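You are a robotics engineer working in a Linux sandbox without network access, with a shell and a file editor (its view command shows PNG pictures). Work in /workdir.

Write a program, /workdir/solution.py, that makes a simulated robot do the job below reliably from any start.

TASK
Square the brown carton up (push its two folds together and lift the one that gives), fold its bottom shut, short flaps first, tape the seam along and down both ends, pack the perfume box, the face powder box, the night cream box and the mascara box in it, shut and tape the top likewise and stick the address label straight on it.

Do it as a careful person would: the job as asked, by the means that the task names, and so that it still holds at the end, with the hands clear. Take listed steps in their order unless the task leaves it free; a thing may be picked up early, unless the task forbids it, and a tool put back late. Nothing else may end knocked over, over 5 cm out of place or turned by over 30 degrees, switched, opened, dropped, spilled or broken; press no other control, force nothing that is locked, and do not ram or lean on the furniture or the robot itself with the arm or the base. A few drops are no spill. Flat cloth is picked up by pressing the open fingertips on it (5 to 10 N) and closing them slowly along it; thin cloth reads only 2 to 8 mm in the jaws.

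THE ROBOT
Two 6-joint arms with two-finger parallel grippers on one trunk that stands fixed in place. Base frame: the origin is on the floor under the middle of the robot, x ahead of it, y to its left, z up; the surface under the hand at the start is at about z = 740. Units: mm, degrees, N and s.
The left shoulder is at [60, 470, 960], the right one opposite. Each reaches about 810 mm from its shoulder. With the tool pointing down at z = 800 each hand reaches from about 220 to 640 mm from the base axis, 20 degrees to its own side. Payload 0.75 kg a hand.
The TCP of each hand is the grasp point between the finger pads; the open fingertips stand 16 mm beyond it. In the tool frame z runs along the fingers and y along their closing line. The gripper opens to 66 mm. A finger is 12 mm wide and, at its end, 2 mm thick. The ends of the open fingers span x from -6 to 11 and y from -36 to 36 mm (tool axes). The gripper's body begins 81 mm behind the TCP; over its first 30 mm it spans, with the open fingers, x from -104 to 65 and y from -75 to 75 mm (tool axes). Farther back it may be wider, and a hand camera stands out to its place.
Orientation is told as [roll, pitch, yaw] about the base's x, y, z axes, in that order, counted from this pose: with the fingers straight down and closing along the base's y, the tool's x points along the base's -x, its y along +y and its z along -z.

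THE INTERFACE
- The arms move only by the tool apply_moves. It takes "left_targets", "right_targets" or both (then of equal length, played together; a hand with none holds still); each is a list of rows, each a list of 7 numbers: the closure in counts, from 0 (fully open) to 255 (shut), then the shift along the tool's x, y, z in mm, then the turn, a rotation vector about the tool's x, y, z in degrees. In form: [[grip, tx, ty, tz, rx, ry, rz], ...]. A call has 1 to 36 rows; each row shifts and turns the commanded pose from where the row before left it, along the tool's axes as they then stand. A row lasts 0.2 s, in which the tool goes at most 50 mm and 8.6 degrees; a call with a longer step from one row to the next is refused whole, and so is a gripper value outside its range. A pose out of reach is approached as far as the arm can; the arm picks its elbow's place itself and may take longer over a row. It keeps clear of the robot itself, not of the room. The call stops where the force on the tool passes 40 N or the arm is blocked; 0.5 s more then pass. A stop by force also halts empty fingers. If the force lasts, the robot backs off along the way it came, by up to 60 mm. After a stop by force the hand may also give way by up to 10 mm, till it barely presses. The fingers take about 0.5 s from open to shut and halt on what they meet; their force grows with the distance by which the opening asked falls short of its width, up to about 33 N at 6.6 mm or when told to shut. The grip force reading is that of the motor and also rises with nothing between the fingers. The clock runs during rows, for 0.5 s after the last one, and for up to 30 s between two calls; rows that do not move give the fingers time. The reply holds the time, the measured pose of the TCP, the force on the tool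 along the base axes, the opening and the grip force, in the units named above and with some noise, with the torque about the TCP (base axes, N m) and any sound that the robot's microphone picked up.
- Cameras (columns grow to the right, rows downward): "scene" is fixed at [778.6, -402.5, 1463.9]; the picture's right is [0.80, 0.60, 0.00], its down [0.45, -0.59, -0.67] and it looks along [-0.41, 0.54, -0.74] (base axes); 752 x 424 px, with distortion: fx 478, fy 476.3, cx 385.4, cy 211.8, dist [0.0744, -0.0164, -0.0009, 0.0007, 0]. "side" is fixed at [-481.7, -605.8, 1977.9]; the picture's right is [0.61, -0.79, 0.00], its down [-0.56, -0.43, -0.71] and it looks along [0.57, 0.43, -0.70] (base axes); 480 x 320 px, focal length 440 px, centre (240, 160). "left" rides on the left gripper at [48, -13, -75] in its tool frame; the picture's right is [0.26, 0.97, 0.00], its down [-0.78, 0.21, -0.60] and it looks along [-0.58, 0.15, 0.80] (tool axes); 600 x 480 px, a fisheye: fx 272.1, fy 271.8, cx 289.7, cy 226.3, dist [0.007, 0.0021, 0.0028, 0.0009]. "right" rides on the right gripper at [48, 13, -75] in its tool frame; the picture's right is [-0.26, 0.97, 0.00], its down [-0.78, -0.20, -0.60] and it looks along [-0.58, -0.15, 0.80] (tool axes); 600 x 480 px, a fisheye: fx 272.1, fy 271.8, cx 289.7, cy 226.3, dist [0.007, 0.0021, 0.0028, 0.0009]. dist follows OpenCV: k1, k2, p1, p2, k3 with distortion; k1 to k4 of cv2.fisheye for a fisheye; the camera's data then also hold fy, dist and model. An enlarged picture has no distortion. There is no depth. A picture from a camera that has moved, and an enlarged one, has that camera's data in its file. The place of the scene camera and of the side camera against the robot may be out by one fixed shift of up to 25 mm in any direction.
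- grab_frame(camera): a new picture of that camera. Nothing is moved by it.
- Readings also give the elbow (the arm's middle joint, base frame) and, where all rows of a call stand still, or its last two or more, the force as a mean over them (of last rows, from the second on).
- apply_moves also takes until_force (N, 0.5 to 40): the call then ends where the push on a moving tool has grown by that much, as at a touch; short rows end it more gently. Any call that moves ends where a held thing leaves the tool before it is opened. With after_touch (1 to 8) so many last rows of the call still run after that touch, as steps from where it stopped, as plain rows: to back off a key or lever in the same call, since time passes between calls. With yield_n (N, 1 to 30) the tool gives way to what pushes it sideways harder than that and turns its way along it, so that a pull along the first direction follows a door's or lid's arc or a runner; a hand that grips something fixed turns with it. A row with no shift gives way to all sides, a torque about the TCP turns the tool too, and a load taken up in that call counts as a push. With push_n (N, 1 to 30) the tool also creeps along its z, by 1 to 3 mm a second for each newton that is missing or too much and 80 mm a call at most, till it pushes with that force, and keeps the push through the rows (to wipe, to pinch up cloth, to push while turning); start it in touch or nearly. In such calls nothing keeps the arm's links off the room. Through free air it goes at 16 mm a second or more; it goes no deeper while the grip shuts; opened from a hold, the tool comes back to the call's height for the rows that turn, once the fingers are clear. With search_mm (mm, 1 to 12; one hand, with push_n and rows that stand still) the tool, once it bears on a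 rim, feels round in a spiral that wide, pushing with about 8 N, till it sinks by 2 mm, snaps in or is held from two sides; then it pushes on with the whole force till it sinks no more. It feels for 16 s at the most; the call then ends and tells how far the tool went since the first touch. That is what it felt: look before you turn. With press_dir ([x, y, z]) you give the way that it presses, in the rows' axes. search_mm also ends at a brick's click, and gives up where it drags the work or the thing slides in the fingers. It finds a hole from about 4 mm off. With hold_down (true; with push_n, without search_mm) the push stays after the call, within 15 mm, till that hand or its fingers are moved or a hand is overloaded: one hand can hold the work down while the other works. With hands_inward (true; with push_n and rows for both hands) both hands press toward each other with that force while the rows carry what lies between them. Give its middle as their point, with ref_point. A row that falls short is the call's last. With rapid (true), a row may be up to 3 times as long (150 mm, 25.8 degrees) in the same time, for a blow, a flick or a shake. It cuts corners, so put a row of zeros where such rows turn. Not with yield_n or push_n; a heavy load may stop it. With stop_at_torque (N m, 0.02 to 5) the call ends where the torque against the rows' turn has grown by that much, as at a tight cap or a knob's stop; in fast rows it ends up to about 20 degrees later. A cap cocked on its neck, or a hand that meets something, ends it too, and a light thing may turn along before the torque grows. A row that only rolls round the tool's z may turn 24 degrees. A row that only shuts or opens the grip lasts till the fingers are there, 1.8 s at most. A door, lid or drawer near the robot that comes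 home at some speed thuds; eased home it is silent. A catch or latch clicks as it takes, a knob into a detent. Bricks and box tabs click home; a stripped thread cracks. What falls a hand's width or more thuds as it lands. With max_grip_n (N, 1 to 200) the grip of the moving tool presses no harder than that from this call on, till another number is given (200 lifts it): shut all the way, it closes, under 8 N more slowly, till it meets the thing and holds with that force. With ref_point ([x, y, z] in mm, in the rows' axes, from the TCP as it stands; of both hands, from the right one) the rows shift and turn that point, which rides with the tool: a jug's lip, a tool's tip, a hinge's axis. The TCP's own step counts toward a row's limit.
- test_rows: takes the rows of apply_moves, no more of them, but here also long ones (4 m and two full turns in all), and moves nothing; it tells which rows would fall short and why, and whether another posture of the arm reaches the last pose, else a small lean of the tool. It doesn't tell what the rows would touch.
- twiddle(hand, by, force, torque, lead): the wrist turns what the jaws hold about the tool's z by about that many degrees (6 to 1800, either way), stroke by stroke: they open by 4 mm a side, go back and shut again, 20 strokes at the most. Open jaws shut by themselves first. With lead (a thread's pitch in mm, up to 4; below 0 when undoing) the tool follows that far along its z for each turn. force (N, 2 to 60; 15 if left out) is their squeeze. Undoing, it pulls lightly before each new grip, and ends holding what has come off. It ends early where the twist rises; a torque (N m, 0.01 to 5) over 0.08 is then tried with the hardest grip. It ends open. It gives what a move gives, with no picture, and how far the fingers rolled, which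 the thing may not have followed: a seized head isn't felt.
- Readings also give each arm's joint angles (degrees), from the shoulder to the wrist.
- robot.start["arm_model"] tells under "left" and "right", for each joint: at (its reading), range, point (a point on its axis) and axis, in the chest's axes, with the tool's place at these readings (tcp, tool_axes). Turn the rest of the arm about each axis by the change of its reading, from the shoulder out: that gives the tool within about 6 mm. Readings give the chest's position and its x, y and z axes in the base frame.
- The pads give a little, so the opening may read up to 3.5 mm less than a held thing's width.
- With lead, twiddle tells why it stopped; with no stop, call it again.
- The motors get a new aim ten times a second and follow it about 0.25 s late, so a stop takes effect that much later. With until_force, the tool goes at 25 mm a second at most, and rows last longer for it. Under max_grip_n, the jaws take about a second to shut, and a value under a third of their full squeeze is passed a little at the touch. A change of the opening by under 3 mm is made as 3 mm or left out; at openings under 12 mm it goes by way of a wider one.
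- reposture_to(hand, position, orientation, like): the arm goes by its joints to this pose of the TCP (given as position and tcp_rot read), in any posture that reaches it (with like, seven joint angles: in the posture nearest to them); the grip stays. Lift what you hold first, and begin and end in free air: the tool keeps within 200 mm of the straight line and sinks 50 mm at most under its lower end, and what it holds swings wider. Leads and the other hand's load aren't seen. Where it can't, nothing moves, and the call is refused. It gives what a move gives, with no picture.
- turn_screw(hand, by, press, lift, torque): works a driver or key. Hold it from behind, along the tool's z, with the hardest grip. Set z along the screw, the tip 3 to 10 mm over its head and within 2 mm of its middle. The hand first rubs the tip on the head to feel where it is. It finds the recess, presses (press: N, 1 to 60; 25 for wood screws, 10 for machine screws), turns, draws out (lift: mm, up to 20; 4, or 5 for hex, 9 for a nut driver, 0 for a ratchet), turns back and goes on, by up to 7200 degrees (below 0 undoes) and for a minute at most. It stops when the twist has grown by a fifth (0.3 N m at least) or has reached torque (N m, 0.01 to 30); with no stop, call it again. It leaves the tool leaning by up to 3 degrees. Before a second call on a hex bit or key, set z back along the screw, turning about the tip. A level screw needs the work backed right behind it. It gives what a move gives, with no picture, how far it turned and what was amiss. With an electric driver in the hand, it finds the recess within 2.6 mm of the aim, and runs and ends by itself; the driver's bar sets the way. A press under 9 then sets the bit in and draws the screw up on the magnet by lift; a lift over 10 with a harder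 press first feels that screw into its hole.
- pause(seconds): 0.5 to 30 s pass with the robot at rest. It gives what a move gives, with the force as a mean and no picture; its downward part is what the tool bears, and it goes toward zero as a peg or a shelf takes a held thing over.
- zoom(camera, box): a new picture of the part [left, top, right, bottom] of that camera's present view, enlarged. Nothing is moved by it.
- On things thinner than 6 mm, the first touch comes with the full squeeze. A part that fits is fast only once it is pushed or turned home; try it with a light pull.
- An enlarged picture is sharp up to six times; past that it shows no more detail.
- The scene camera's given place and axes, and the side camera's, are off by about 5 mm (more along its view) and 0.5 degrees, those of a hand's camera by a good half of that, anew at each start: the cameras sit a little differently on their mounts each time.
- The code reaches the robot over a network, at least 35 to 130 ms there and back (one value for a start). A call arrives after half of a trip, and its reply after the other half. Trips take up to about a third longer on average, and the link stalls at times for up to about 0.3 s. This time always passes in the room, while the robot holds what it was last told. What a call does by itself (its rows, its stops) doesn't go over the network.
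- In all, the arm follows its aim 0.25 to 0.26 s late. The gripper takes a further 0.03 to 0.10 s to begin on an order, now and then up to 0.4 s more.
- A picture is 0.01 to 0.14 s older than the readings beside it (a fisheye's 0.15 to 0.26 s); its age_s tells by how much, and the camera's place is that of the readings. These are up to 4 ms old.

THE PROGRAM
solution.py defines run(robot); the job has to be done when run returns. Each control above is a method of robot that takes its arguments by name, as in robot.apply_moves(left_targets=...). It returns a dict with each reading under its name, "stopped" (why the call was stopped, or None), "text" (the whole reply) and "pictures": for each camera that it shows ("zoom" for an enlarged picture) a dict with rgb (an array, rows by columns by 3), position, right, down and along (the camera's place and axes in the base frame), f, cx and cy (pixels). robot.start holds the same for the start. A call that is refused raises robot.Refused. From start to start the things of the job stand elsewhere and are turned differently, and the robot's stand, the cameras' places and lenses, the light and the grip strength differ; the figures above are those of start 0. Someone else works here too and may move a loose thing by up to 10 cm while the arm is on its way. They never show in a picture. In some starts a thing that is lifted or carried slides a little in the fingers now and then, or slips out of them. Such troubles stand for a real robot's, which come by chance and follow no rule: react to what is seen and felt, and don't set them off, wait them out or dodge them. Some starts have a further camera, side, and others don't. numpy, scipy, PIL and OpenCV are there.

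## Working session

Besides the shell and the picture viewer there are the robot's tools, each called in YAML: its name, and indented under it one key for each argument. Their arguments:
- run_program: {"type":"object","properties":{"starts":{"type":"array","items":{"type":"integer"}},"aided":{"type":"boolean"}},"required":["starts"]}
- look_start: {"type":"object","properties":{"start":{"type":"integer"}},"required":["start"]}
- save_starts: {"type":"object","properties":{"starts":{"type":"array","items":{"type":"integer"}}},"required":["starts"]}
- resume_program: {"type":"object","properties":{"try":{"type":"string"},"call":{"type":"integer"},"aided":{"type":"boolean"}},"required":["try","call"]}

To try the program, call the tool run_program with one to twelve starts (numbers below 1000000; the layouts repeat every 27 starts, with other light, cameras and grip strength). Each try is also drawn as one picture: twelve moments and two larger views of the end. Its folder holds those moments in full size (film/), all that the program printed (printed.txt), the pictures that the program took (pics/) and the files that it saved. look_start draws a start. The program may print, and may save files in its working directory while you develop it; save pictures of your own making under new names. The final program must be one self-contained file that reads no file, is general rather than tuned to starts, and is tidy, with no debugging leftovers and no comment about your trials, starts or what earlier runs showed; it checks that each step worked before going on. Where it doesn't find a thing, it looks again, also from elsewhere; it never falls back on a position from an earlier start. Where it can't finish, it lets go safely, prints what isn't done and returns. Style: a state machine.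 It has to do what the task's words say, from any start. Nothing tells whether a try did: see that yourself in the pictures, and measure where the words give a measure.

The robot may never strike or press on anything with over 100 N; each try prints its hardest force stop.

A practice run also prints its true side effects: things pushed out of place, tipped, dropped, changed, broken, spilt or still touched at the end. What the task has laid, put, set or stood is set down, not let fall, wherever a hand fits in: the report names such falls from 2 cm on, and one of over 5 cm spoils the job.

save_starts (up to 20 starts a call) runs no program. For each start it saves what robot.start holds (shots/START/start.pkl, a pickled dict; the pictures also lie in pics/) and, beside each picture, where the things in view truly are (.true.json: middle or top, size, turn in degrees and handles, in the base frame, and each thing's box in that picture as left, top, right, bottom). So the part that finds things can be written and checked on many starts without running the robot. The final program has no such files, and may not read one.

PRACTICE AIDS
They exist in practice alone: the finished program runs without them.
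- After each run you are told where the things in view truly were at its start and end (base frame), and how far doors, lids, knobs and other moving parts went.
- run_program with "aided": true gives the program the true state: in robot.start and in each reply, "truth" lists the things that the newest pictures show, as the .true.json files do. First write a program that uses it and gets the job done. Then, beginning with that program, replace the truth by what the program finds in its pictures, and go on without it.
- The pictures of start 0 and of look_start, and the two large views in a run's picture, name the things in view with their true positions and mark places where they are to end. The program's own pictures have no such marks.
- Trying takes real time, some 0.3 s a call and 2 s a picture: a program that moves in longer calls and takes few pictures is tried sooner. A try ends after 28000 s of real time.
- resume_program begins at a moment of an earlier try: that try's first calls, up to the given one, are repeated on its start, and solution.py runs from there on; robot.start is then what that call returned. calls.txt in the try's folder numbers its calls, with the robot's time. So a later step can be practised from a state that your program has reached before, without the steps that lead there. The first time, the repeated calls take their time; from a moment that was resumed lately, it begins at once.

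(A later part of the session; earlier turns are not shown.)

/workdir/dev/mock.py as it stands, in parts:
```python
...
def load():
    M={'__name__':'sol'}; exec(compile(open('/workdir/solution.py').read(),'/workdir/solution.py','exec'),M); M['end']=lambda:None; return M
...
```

View /workdir/v/a.png

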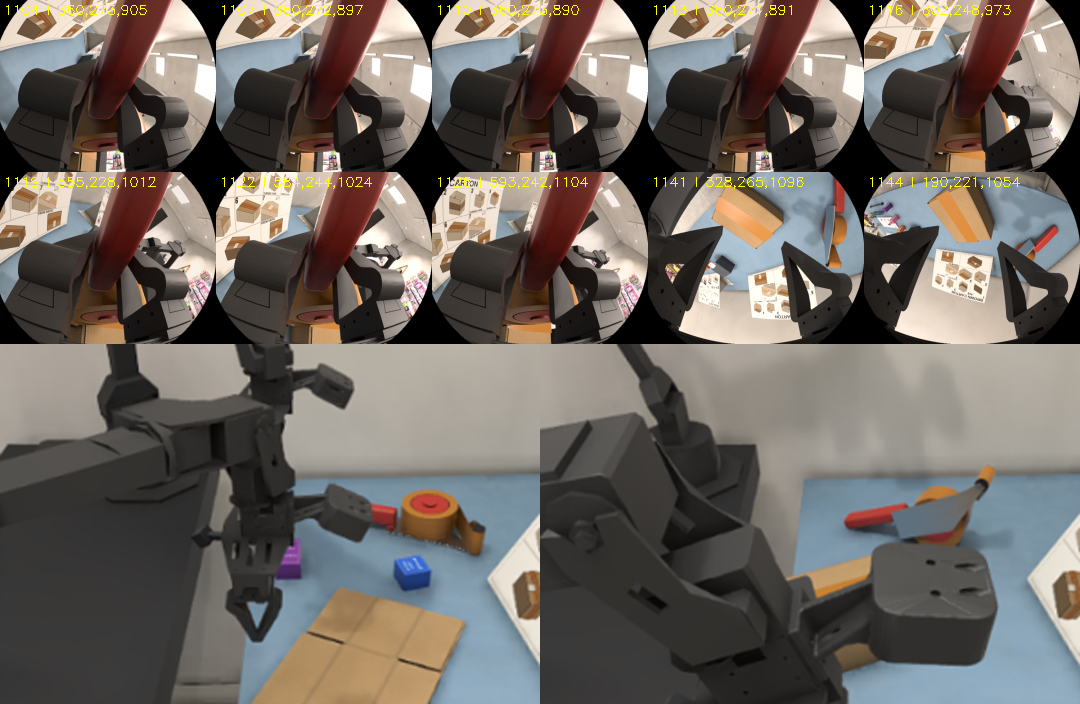

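```bash
cd /workdir; sed -n 1,135p dev/p_3see.py; python3 - <<'E'
import glob,json,cv2,numpy as np
run='126_start161'
F=sorted((int(f.split('/')[-1].split('_')[0]),f) for f in glob.glob('runs/%s/pics/*.json'%run))
print(' '.join('%d%s:%d,%d,%d'%(n,f.split('_')[-1][0],*json.load(open(f))['position']) for n,f in F[-72:-52]))
run='126_start154'
F=sorted((int(f.split('/')[-1].split('_')[0]),f) for f in glob.glob('runs/%s/pics/*.json'%run))
print(' '.join('%d%s:%d,%d,%d'%(n,f.split('_')[-1][0],*json.load(open(f))['position']) for n,f in F[-4:]))
E
```

```text
# ---------------------------------------------------------------- seeing

ANY = (-9, 9)
COLOURS = {    # ranges of warmth, greenness and brightness, as logarithms against the table's
    "table": ((-0.1, 0.1), (-0.05, 0.05), (-0.9, 0.35)),
    "card": ((0.55, 1.6), (-0.1, 0.2), (-1.6, 9)),
    "purple": ((-0.15, 0.33), (-9, -0.25), (-2, 9)),
    "pink": ((0.25, 0.75), (-0.55, -0.08), (-0.8, 9)),
    "blue": ((-9, -0.25), (-0.25, 0.02), (-2, 9)),
    "grey": ((0.11, 0.5), (-0.1, 0.06), ANY),
    "white": ((0.13, 0.45), (-0.08, 0.05), (0.1, 9)),
    "red": ((0.75, 9), (-9, -0.22), (-2, 9)),
    "reddish": ((0.42, 9), (-9, -0.09), (-3, 9))}
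CORNERS = vec([(x, y, z) for x in (-0.5, 0.5) for y in (-0.5, 0.5) for z in (-0.5, 0.5)])
EDGES = np.array([(i, i | bit) for i in range(8) for bit in (1, 2, 4) if not i & bit])


def corners(blocks):
    return np.vstack([b.pose @ (CORNERS * b.size) for b in blocks])


def hits(blocks, eye, points):
    """Which of the rays from the eye through these points meet a block."""
    met = np.zeros(len(points), bool)
    for b in blocks:
        start, way = (eye - b.pose.p) @ b.pose.R, (points - eye) @ b.pose.R + 1e-9
        t = (b.size / 2 * vec(-1, 1)[:, None, None] - start) / way
        met |= np.maximum(t.min(0).max(1), 0) < t.max(0).min(1)
    return met


class Sight(View):
    """A hand camera's picture, sorted by colour; its place follows the arm's calibration."""

    def __init__(self, picture, arm):
        super().__init__(picture)
        self.arm, self.q, self.mount = arm, arm.q, arm.reading.inv() @ self.pose
        self.rgb = cv2.GaussianBlur(self.rgb.astype(np.float32), (0, 0), 0.7)
        tone = np.log(self.rgb + 4) @ np.float32([[1, -0.5, 1 / 3], [0, 1, 1 / 3], [-1, -0.5, 1 / 3]])
        bluish = cv2.inRange(tone, (-0.5, -0.04, 4.3), (-0.13, 0.09, 5.6)) > 0
        if bluish.mean() > 0.02:
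            arm.table_tone = np.median(tone[bluish], 0)
        self.tone = tone - arm.table_tone.astype(np.float32)
        self.masks = {}
        self.hidden = np.zeros(self.rgb.shape[:2], np.uint8)
        for finger in (fingers(arm.width)[side::2, :3] for side in (0, 1)):
            outline = cv2.convexHull(np.int32(self.project(finger, self.mount)))
            cv2.polylines(cv2.fillConvexPoly(self.hidden, outline, 1), [outline], True, 1, 12)
        self.place()

    def place(self):
        mount = self.mount.turned(self.arm.skew[3:], self.mount.p).shifted(self.arm.skew[:3])
        self.pose = self.arm.fk(self.q + self.arm.offset) @ mount

    def mask(self, colour):
        """255 where the picture has this colour; "not table" is all but the table."""
        if colour.startswith("not "):
            return ~self.mask(colour[4:])
        if colour not in self.masks:
            self.masks[colour] = cv2.inRange(self.tone, *zip(*COLOURS[colour]))
        return self.masks[colour]

    def shows(self, colour, points):
        return self.pick(self.mask(colour), self.project(points)) / np.float32(255)

    def rim(self, blocks, pitch):
        """Points on the blocks' outline as seen from here: (corner, corner, share) and the outward directions."""
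        c = corners(blocks)
        ends = (EDGES + 8 * np.arange(len(blocks))[:, None, None]).reshape(-1, 2)
        counts = (np.linalg.norm(c[ends[:, 0]] - c[ends[:, 1]], axis=1) / pitch).astype(int)
        a, b = np.repeat(ends, counts, axis=0).T
        t = np.concatenate([(np.arange(n) + 0.5) / max(n, 1) for n in counts])[:, None]
        points = c[a] + t * (c[b] - c[a])
        side = np.cross(c[b] - c[a], points - self.pose.p)
        side /= np.linalg.norm(side, axis=1, keepdims=True) + 1e-9
        met = [hits(blocks, self.pose.p, points + d * side) for d in (-0.2, 0.2)]
        keep = met[0] != met[1]
        keep[keep] = ~hits(blocks, self.pose.p, points[keep] + (5 * np.where(met[0], 1, -1)[:, None] * side)[keep])
        return a[keep], b[keep], t[keep], (np.where(met[0], 1, -1)[:, None] * side)[keep]


class Match:
    """The edges that a picture shows near the outline of some blocks."""

    def __init__(self, sight, blocks, colour, reach, pitch=5.0, behind="table"):
        a, b, t, outward = sight.rim(blocks, pitch)
        c = corners(blocks)
        points = c[a] + t * (c[b] - c[a])
        self.sight, self.doubts = sight, 0
        self.a, self.b, self.t, self.pixels, self.normals = a[:0], b[:0], t[:0], np.zeros((0, 2)), np.zeros((0, 2))
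        if not len(a):
            return
        pixels = sight.project(points)
        per_mm = sight.project(points + outward) - pixels
        along = sight.project(points + 1e-3 * (c[b] - c[a])) - pixels
        normal = along[:, ::-1] * (1, -1) / (np.linalg.norm(along, axis=1, keepdims=True) + 1e-12)
        scale = np.sum(per_mm * normal, 1, keepdims=True)
        normal, scale = normal * np.sign(scale), np.abs(scale) + 1e-6
        steps = np.linspace(-1, 1, 41)
        line = pixels[:, None] + (np.maximum(reach * scale, 2.5) * steps)[..., None] * normal[:, None]

        def beside(image, px):
            return sight.pick(image, line + px * normal[:, None])

        inside, outside = beside(sight.mask(colour), -2.5), beside(sight.mask(behind), 3)
        step = np.linalg.norm(beside(sight.rgb, -1) - beside(sight.rgb, 1), axis=-1)
        strength = step * (inside > 127) * (outside > 127) * (1 - 0.5 * steps ** 2)
        best = strength.argmax(1)
        near = step ** 4 * (np.abs(line - line[np.arange(len(a)), best][:, None]).max(-1) < 1.6) + 1e-9
        size = sight.rgb.shape[1::-1]
        seen = np.all((line[:, [0, -1]] > 4) & (line[:, [0, -1]] < vec(size) - 4), axis=(1, 2))
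        seen &= sight.pick(sight.hidden, pixels) == 0
        found = seen & (strength.max(1) > 12)
        self.doubts = np.sum(seen & ~found & (beside(sight.mask(behind), -3)[:, 20] > 127))
        if not colour.startswith("not "):
            self.doubts += np.sum(seen & ~found & (beside(sight.mask(colour), 3)[:, 20] > 127))
        self.a, self.b, self.t = a[found], b[found], t[found]
        self.pixels = (np.sum(line * near[..., None], 1) / near.sum(1, keepdims=True))[found]
        self.normals = (normal / scale)[found]

    def misses(self, c):
        """How far, in mm, the outline of blocks with these corners lies outside the edges found."""
        return np.sum((self.sight.project(c[self.a] + self.t * (c[self.b] - c[self.a])) - self.pixels) * self.normals, 1)


def softened(misses, scale):
    """Residuals in which what lies far off counts little."""
    return np.sign(misses) * scale * np.sqrt(np.log1p((misses / scale) ** 2))


def fit(sights, shape, guess, spread, colour, reaches=(10, 6, 3), pitch=5.0, behind="table"):
    """Fit the numbers of shape(numbers), a list of blocks, to the pictures.

721l:399,484,933 734l:373,46,1036 741l:438,533,915 761l:404,65,1018 766l:340,306,919 784l:406,64,1024 788l:547,334,924 801l:399,162,1072 805l:367,244,1096 808l:204,124,1054 812r:368,-66,1106 815r:200,51,1059 837l:361,246,1098 840l:198,130,1055 844r:359,-60,1106 847r:194,57,1059 859l:453,84,927 862l:437,75,931 866l:437,75,932 870l:437,75,924
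226r:513,-236,970 230r:565,-366,1004 233r:575,-456,971 238r:512,-238,966
```

```bash
cd /workdir; python3 - <<'E'
import cv2,numpy as np,glob
ims=[cv2.imread(glob.glob('runs/126_start161/pics/%d_*.png'%n)[0]) for n in (784,788,801)]+[cv2.imread(glob.glob('runs/126_start154/pics/%d_*.png'%n)[0]) for n in (230,233,238)]
ims=[cv2.resize(i,None,fx=.6,fy=.6,interpolation=cv2.INTER_AREA) for i in ims]
cv2.imwrite('v/a.png',np.vstack([np.hstack(ims[:3]),np.hstack(ims[3:])]))
E
grep -h "left the tool\|not in the .* hand" runs/1[12]*/printed.txt | cut -c1-60 | sort | uniq -c | sort -rn | head -20
```

```text
      6 clear: the perfume box is not in the left hand
      5 clear: stopped in row 4 (left hand): the held thing left the
      3 clear: the night cream box is not in the left hand
      2 pack: stopped in row 4 (left hand): the held thing left the 
      2 clear: the mascara box is not in the right hand
      2 clear: the face powder box is not in the right hand
      1 travel left stopped in row 8 (left hand): the held thing lef
      1 stand_up: the flap is not in the right hand
      1 put_gun_back: stopped in row 17 (left hand): the held thing 
      1 pack: the perfume box is not in the left hand
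      1 pack: the night cream box is not in the left hand
      1 pack: the mascara box is not in the left hand
      1 pack: stopped in row 6 (left hand): the held thing left the 
      1 pack: stopped in row 1 (left hand): the held thing left the 
      1 clear: the face powder box is not in the left hand
      1 clear: stopped in row 5 (left hand): the held thing left the
      1 clear: stopped in row 10 (left hand): the held thing left th
      1    [96 stop: stopped in row 5 (left hand): the held thing le
      1    [96 stop: stopped in row 4 (left hand): the held thing le
      1    [790 stop: stopped in row 1 (left hand): the held thing l
```

View /workdir/v/a.png

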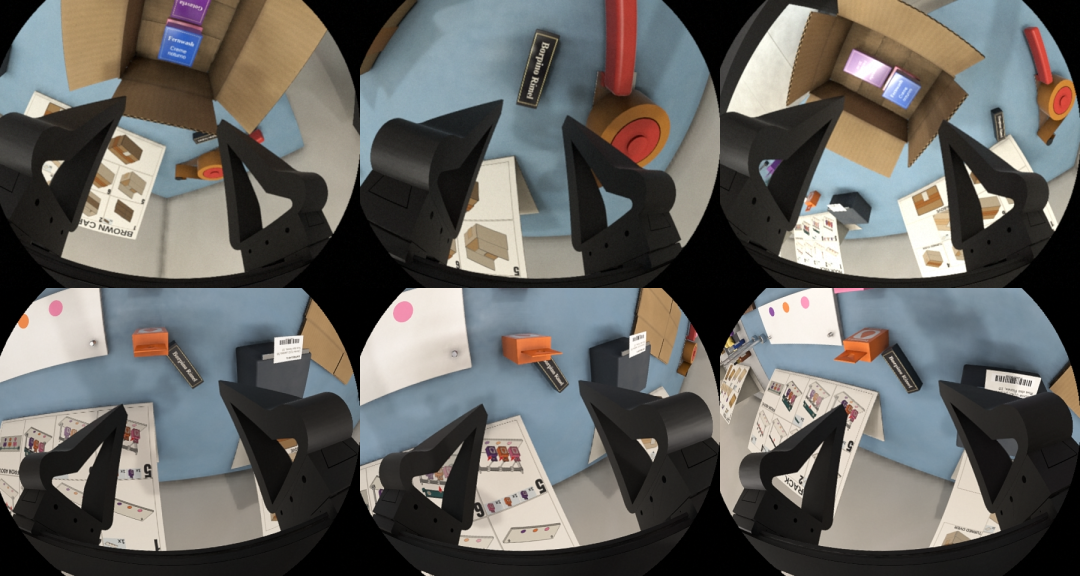

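```bash
cd /workdir; for d in runs/12[0145]_*; do a=$(grep "label on lid" $d/printed.txt | tail -1| tr -s ' '); [ -n "$a" ] && echo "$(basename $d) $a $(grep '  L end' $d/printed.txt | tail -1 | sed 's/.*on carton., array//; s/dev.*//' | tr -s ' ')"; done | cut -c1-170; sed -n 135,245p dev/p_3see.py
```

```text
120_start81  label on lid [-0.2 -1.6 1.3] 0.95 ([ 4.5, -35.7, 47.6]), 'yaw -88.6', 'tilt', 0, [60.0, 40.0, 0.0], [835.0, 836.0]) 
120_start88  label on lid [-1.5 -1.8 0.6] 0.99 ([ -2.6, -35.5, 47.6]), 'yaw -89.2', 'tilt', 0, [60.0, 40.0, 0.0], [835.0, 835.0]) 
120_start91  label on lid [-2.5 -0.2 -1.3] 0.93 ([ -0.2, -38.7, 47.6]), 'yaw -91.6', 'tilt', 0, [60.0, 40.0, 0.0], [835.0, 835.0]) 
120_start92  label on lid [ 1.5 -1.6 0.4] 0.93 ([ -2.1, -35.9, 47.6]), 'yaw -89.7', 'tilt', 0, [60.0, 40.0, 0.0], [835.0, 835.0]) 
120_start93  label on lid [-1.5 -1.4 0.4] 0.99 ([ -3.4, -38.1, 47.6]), 'yaw -89.6', 'tilt', 0, [60.0, 40.0, 0.0], [835.0, 835.0]) 
120_start96  label on lid [ 1.9 1.3 -0.8] 0.99 ([ 3.4, -36.1, 47.6]), 'yaw -92.0', 'tilt', 0, [60.0, 40.0, 0.0], [835.0, 836.0]) 
121_start84  label on lid [-3.4 1.7 0.9] 0.99 ([ -4. , -33.1, 47.6]), 'yaw -88.7', 'tilt', 0, [60.0, 40.0, 0.0], [834.0, 835.0]) 
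121_start86  label on lid [-4.1 1.4 5.4] 0.93 ([ -0.3, -30.5, 47.6]), 'yaw -84.5', 'tilt', 0, [60.0, 40.0, 0.0], [835.0, 835.0]) 
121_start89  label on lid [-0.9 -0.4 2.1] 0.99 ([ -1.5, -30. , 47.6]), 'yaw -87.0', 'tilt', 0, [60.0, 40.0, 0.0], [834.0, 835.0]) 
121_start90  label on lid [-2.2 -1.3 1.2] 0.99 ([ -1.9, -30. , 47.6]), 'yaw -87.4', 'tilt', 0, [60.0, 40.0, 0.0], [835.0, 835.0]) 
121_start95  label on lid [-0.8 -0.4 -0.4] 0.98 ([ 3.2, -38.9, 47.6]), 'yaw -90.6', 'tilt', 0, [60.0, 40.0, 0.0], [835.0, 835.0]) 
124_start100  label on lid [ 0.1 -2.4 -0. ] 0.99 ([ -3.6, -33.9, 47.6]), 'yaw -89.6', 'tilt', 0, [60.0, 40.0, 0.0], [835.0, 835.0]) 
124_start101  label on lid [-3.5 2.4 -0.6] 0.99 ([ 0.8, -34.3, 47.6]), 'yaw -90.0', 'tilt', 0, [60.0, 40.0, 0.0], [835.0, 835.0]) 
124_start103  label on lid [-0.7 -3. 0.8] 0.99 ([ -2.4, -32.3, 47.6]), 'yaw -89.3', 'tilt', 0, [60.0, 40.0, 0.0], [835.0, 835.0]) 
124_start117  label on lid [-0.3 -0.8 0.5] 0.99 ([ -1.6, -30. , 47.6]), 'yaw -88.3', 'tilt', 0, [60.0, 40.0, 0.0], [835.0, 835.0]) 
124_start121  label on lid [-1.8 -0.5 0.3] 0.99 ([ -4.7, -35.3, 47.6]), 'yaw -89.3', 'tilt', 0, [60.0, 40.0, 0.0], [835.0, 835.0]) 
124_start97  label on lid [ 0.5 -3.2 -0.5] 0.99 ([ 0.1, -38.9, 47.6]), 'yaw -89.9', 'tilt', 0, [60.0, 40.0, 0.0], [835.0, 835.0]) 
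124_start98  label on lid [-0.5 -0.7 -0.5] 0.97 ([ -0.8, -32.1, 47.6]), 'yaw -90.1', 'tilt', 0, [60.0, 40.0, 0.0], [835.0, 835.0]) 
125_start113  label on lid [-2.5 0.8 -0.4] 0.93 ([ 1.4, -31.6, 47.6]), 'yaw -90.4', 'tilt', 0, [60.0, 40.0, 0.0], [835.0, 835.0]) 
125_start129  label on lid [-4.4 0.6 0.7] 0.99 ([ -9.2, -36.6, 47.6]), 'yaw -89.9', 'tilt', 0, [60.0, 40.0, 0.0], [835.0, 835.0]) 
125_start133  label on lid [-1.7 0.4 0.4] 0.99 ([ -3.9, -32.1, 47.6]), 'yaw -88.6', 'tilt', 0, [60.0, 40.0, 0.0], [835.0, 835.0]) 

    Returns them, the share of the visible outline that agrees, and their standard errors."""
    x, guess, spread = vec(guess), vec(guess), vec(spread)
    for reach in reaches:
        matches = [Match(s, shape(x), colour, reach, pitch, behind) for s in sights]

        def residuals(x):
            c = corners(shape(x))
            return np.concatenate([softened(m.misses(c), reach / 3) / 3 for m in matches] + [(x - guess) / spread])

        result = least_squares(residuals, x, x_scale=spread, diff_step=None, max_nfev=8, xtol=1e-4, ftol=1e-3)
        x = result.x
    misses = np.abs(np.concatenate([m.misses(corners(shape(x))) for m in matches]))
    share = np.sum(misses < 2.2) / (len(misses) + sum(m.doubts for m in matches) + 3)
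    return x, share, np.sqrt(np.diag(np.linalg.inv(result.jac.T @ result.jac)))


def scan(score, origin, pitch, size, yaws=range(0, 180, 6), ring=10.0):
    """The best place (x, y, yaw) and its worth for a rectangle on a map that is high inside it and low round it."""
    n = int(np.hypot(*size) / 2 / pitch + ring / pitch) + 1
    grid = np.stack(np.meshgrid(*[np.arange(-n, n + 1) * pitch] * 2, indexing="ij"), -1)
    best = (-np.inf, None)
    for yaw in yaws:
        out = (np.abs(grid @ rot(yaw * EZ)[:2, :2]) - vec(size) / 2).max(-1)
        inner, band = out < 0, (out > 2) & (out < 2 + ring)
        worth = cv2.filter2D(score, -1, np.float32(inner / inner.sum() - 0.5 * band / band.sum()), borderType=cv2.BORDER_CONSTANT)
        at = np.unravel_index(worth.argmax(), worth.shape)
        if worth[at] > best[0]:
            best = worth[at], vec(*(vec(origin[:2]) + pitch * vec(at)), yaw)
    return best[1], best[0]


def level(origin, extent, pitch, z):
    """A level grid of points."""
    x, y = np.meshgrid(*[o + np.arange(0, e, pitch) for o, e in zip(origin, extent)], indexing="ij")
    return np.stack([x, y, np.full_like(x, z)], -1)


def lying(x, z=TABLE):
    """The pose of (x, y, yaw) at this height."""
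    return Pose((x[0], x[1], z), rot(x[2] * EZ))


def place_of(pose):
    """The (x, y, yaw) of a level pose."""
    return vec(*pose.p[:2], np.degrees(np.arctan2(pose.R[1, 0], pose.R[0, 0])))


def solid(sights, points, views=1, ground="table"):
    """1 at the points through which fewer than so many pictures show the ground."""
    return np.float32(sum(s.shows(ground, points) > 0.9 for s in sights) < views)


# ---------------------------------------------------------------- the carton

LENGTH, WIDTH, FLAP, CARD, SLIT = 200.0, 140.0, 70.0, 4.0, 6.0
LONG_HINGE, SHORT_HINGE = 46.0, 42.0      # from the middle of a wall to the hinges of its flaps


def carton_blocks(pose, shear=90.0, up=(0, 0, 0, 0), down=(0, 0, 0, 0)):
    """The walls and flaps of the carton; its x runs along the long walls and its z along the tube.

    The flaps' angles go round it: right (-y), far (+x), left, near."""
    slant = vec(cosd(shear), sind(shear), 0) * WIDTH / 2
    hinges = [-EX * LENGTH / 2 - slant, EX * LENGTH / 2 - slant, EX * LENGTH / 2 + slant, -EX * LENGTH / 2 + slant]
    blocks = []
    for i, (a, b) in enumerate(zip(hinges, hinges[1:] + hinges[:1])):
        along, length, half = unit(b - a), (LENGTH, WIDTH)[i % 2], (LONG_HINGE, SHORT_HINGE)[i % 2]
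        wall = pose @ Pose((a + b) / 2, np.stack([along, cross(EZ, along), EZ], 1))
        blocks.append(Block(wall @ Pose((0, -1.7, 0)), (length, CARD, 2 * half)))
        for end, angle in ((1, up[i]), (-1, down[i])):
            flap = wall @ Pose((0, 0, end * half), rot(-end * angle * EX))
            blocks.append(Block(flap @ Pose((0, -1.7, end * FLAP / 2)), (length - SLIT, CARD, FLAP)))
    return blocks


def lying_middle(pose, shear):
    """The middle of the carton that lies on a long wall, bottom flaps toward -x, upper long wall toward -y."""
    return pose @ Pose((0, WIDTH / 2 * (1 - cosd(shear)), 3.7 + WIDTH / 2 * sind(shear)), np.stack([EY, -EZ, -EX], 1))


def flat_carton(pose, shear=2.0):
    return carton_blocks(lying_middle(pose, shear), shear)


def flap_edges(sight, frame):
    """Where along this level frame's x the folded short flaps end, lit card against the dim gap: (near, far)."""
    points = frame @ level((-62, 8), (124.5, 26), 0.5, 0)
    yellow = np.maximum(sight.pick(sight.rgb, sight.project(points)) @ (0, 1, -1), 0).mean(1)
    step, along = (yellow[8:] - yellow[:-8]) / (yellow.max() + 3), np.arange(-60, 60.5, 0.5)
    found = [step * side * (side * along > -10) for side in (-1, 1)]
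    return vec([along[edge > 0.8 * edge.max()].mean() if edge.max() > 0.2 else np.nan for edge in found])


def tape_shown(sights, carton, leg):
    """Whether the pictures show tape at each place up the near end, along the seam and down the far end."""
    end, lid = LENGTH / 2 + CARD, LONG_HINGE + CARD
    depths = np.linspace(16, leg, 4)
    places = [(-end, lid - d, -EX) for d in depths[::-1]] + [(s, lid, EZ) for s in range(-88, 89, 16)] + [(end, lid - d, EX) for d in depths]
    shown = []
    for s, z, normal in places:
        points = carton @ vec([(s, y, z) for y in (-10, -5, 5, 10, -50, -40, 40, 50)])
        tones = [v.pick(v.tone, v.project(points))[:, :2] for v in sights if v.shows("card", points[4:]).min() > 0.5
                 and unit(v.pose.p - points[0]) @ carton.R @ normal > 0.25]
        shown.append(max([np.linalg.norm((tone[:4].mean(0) - tone[4:].mean(0)) * (1, 2)) for tone in tones] + [0]))
    print("   tape", *(100 * vec(shown)).astype(int))  # DEV
    return vec(shown) > 0.075
```

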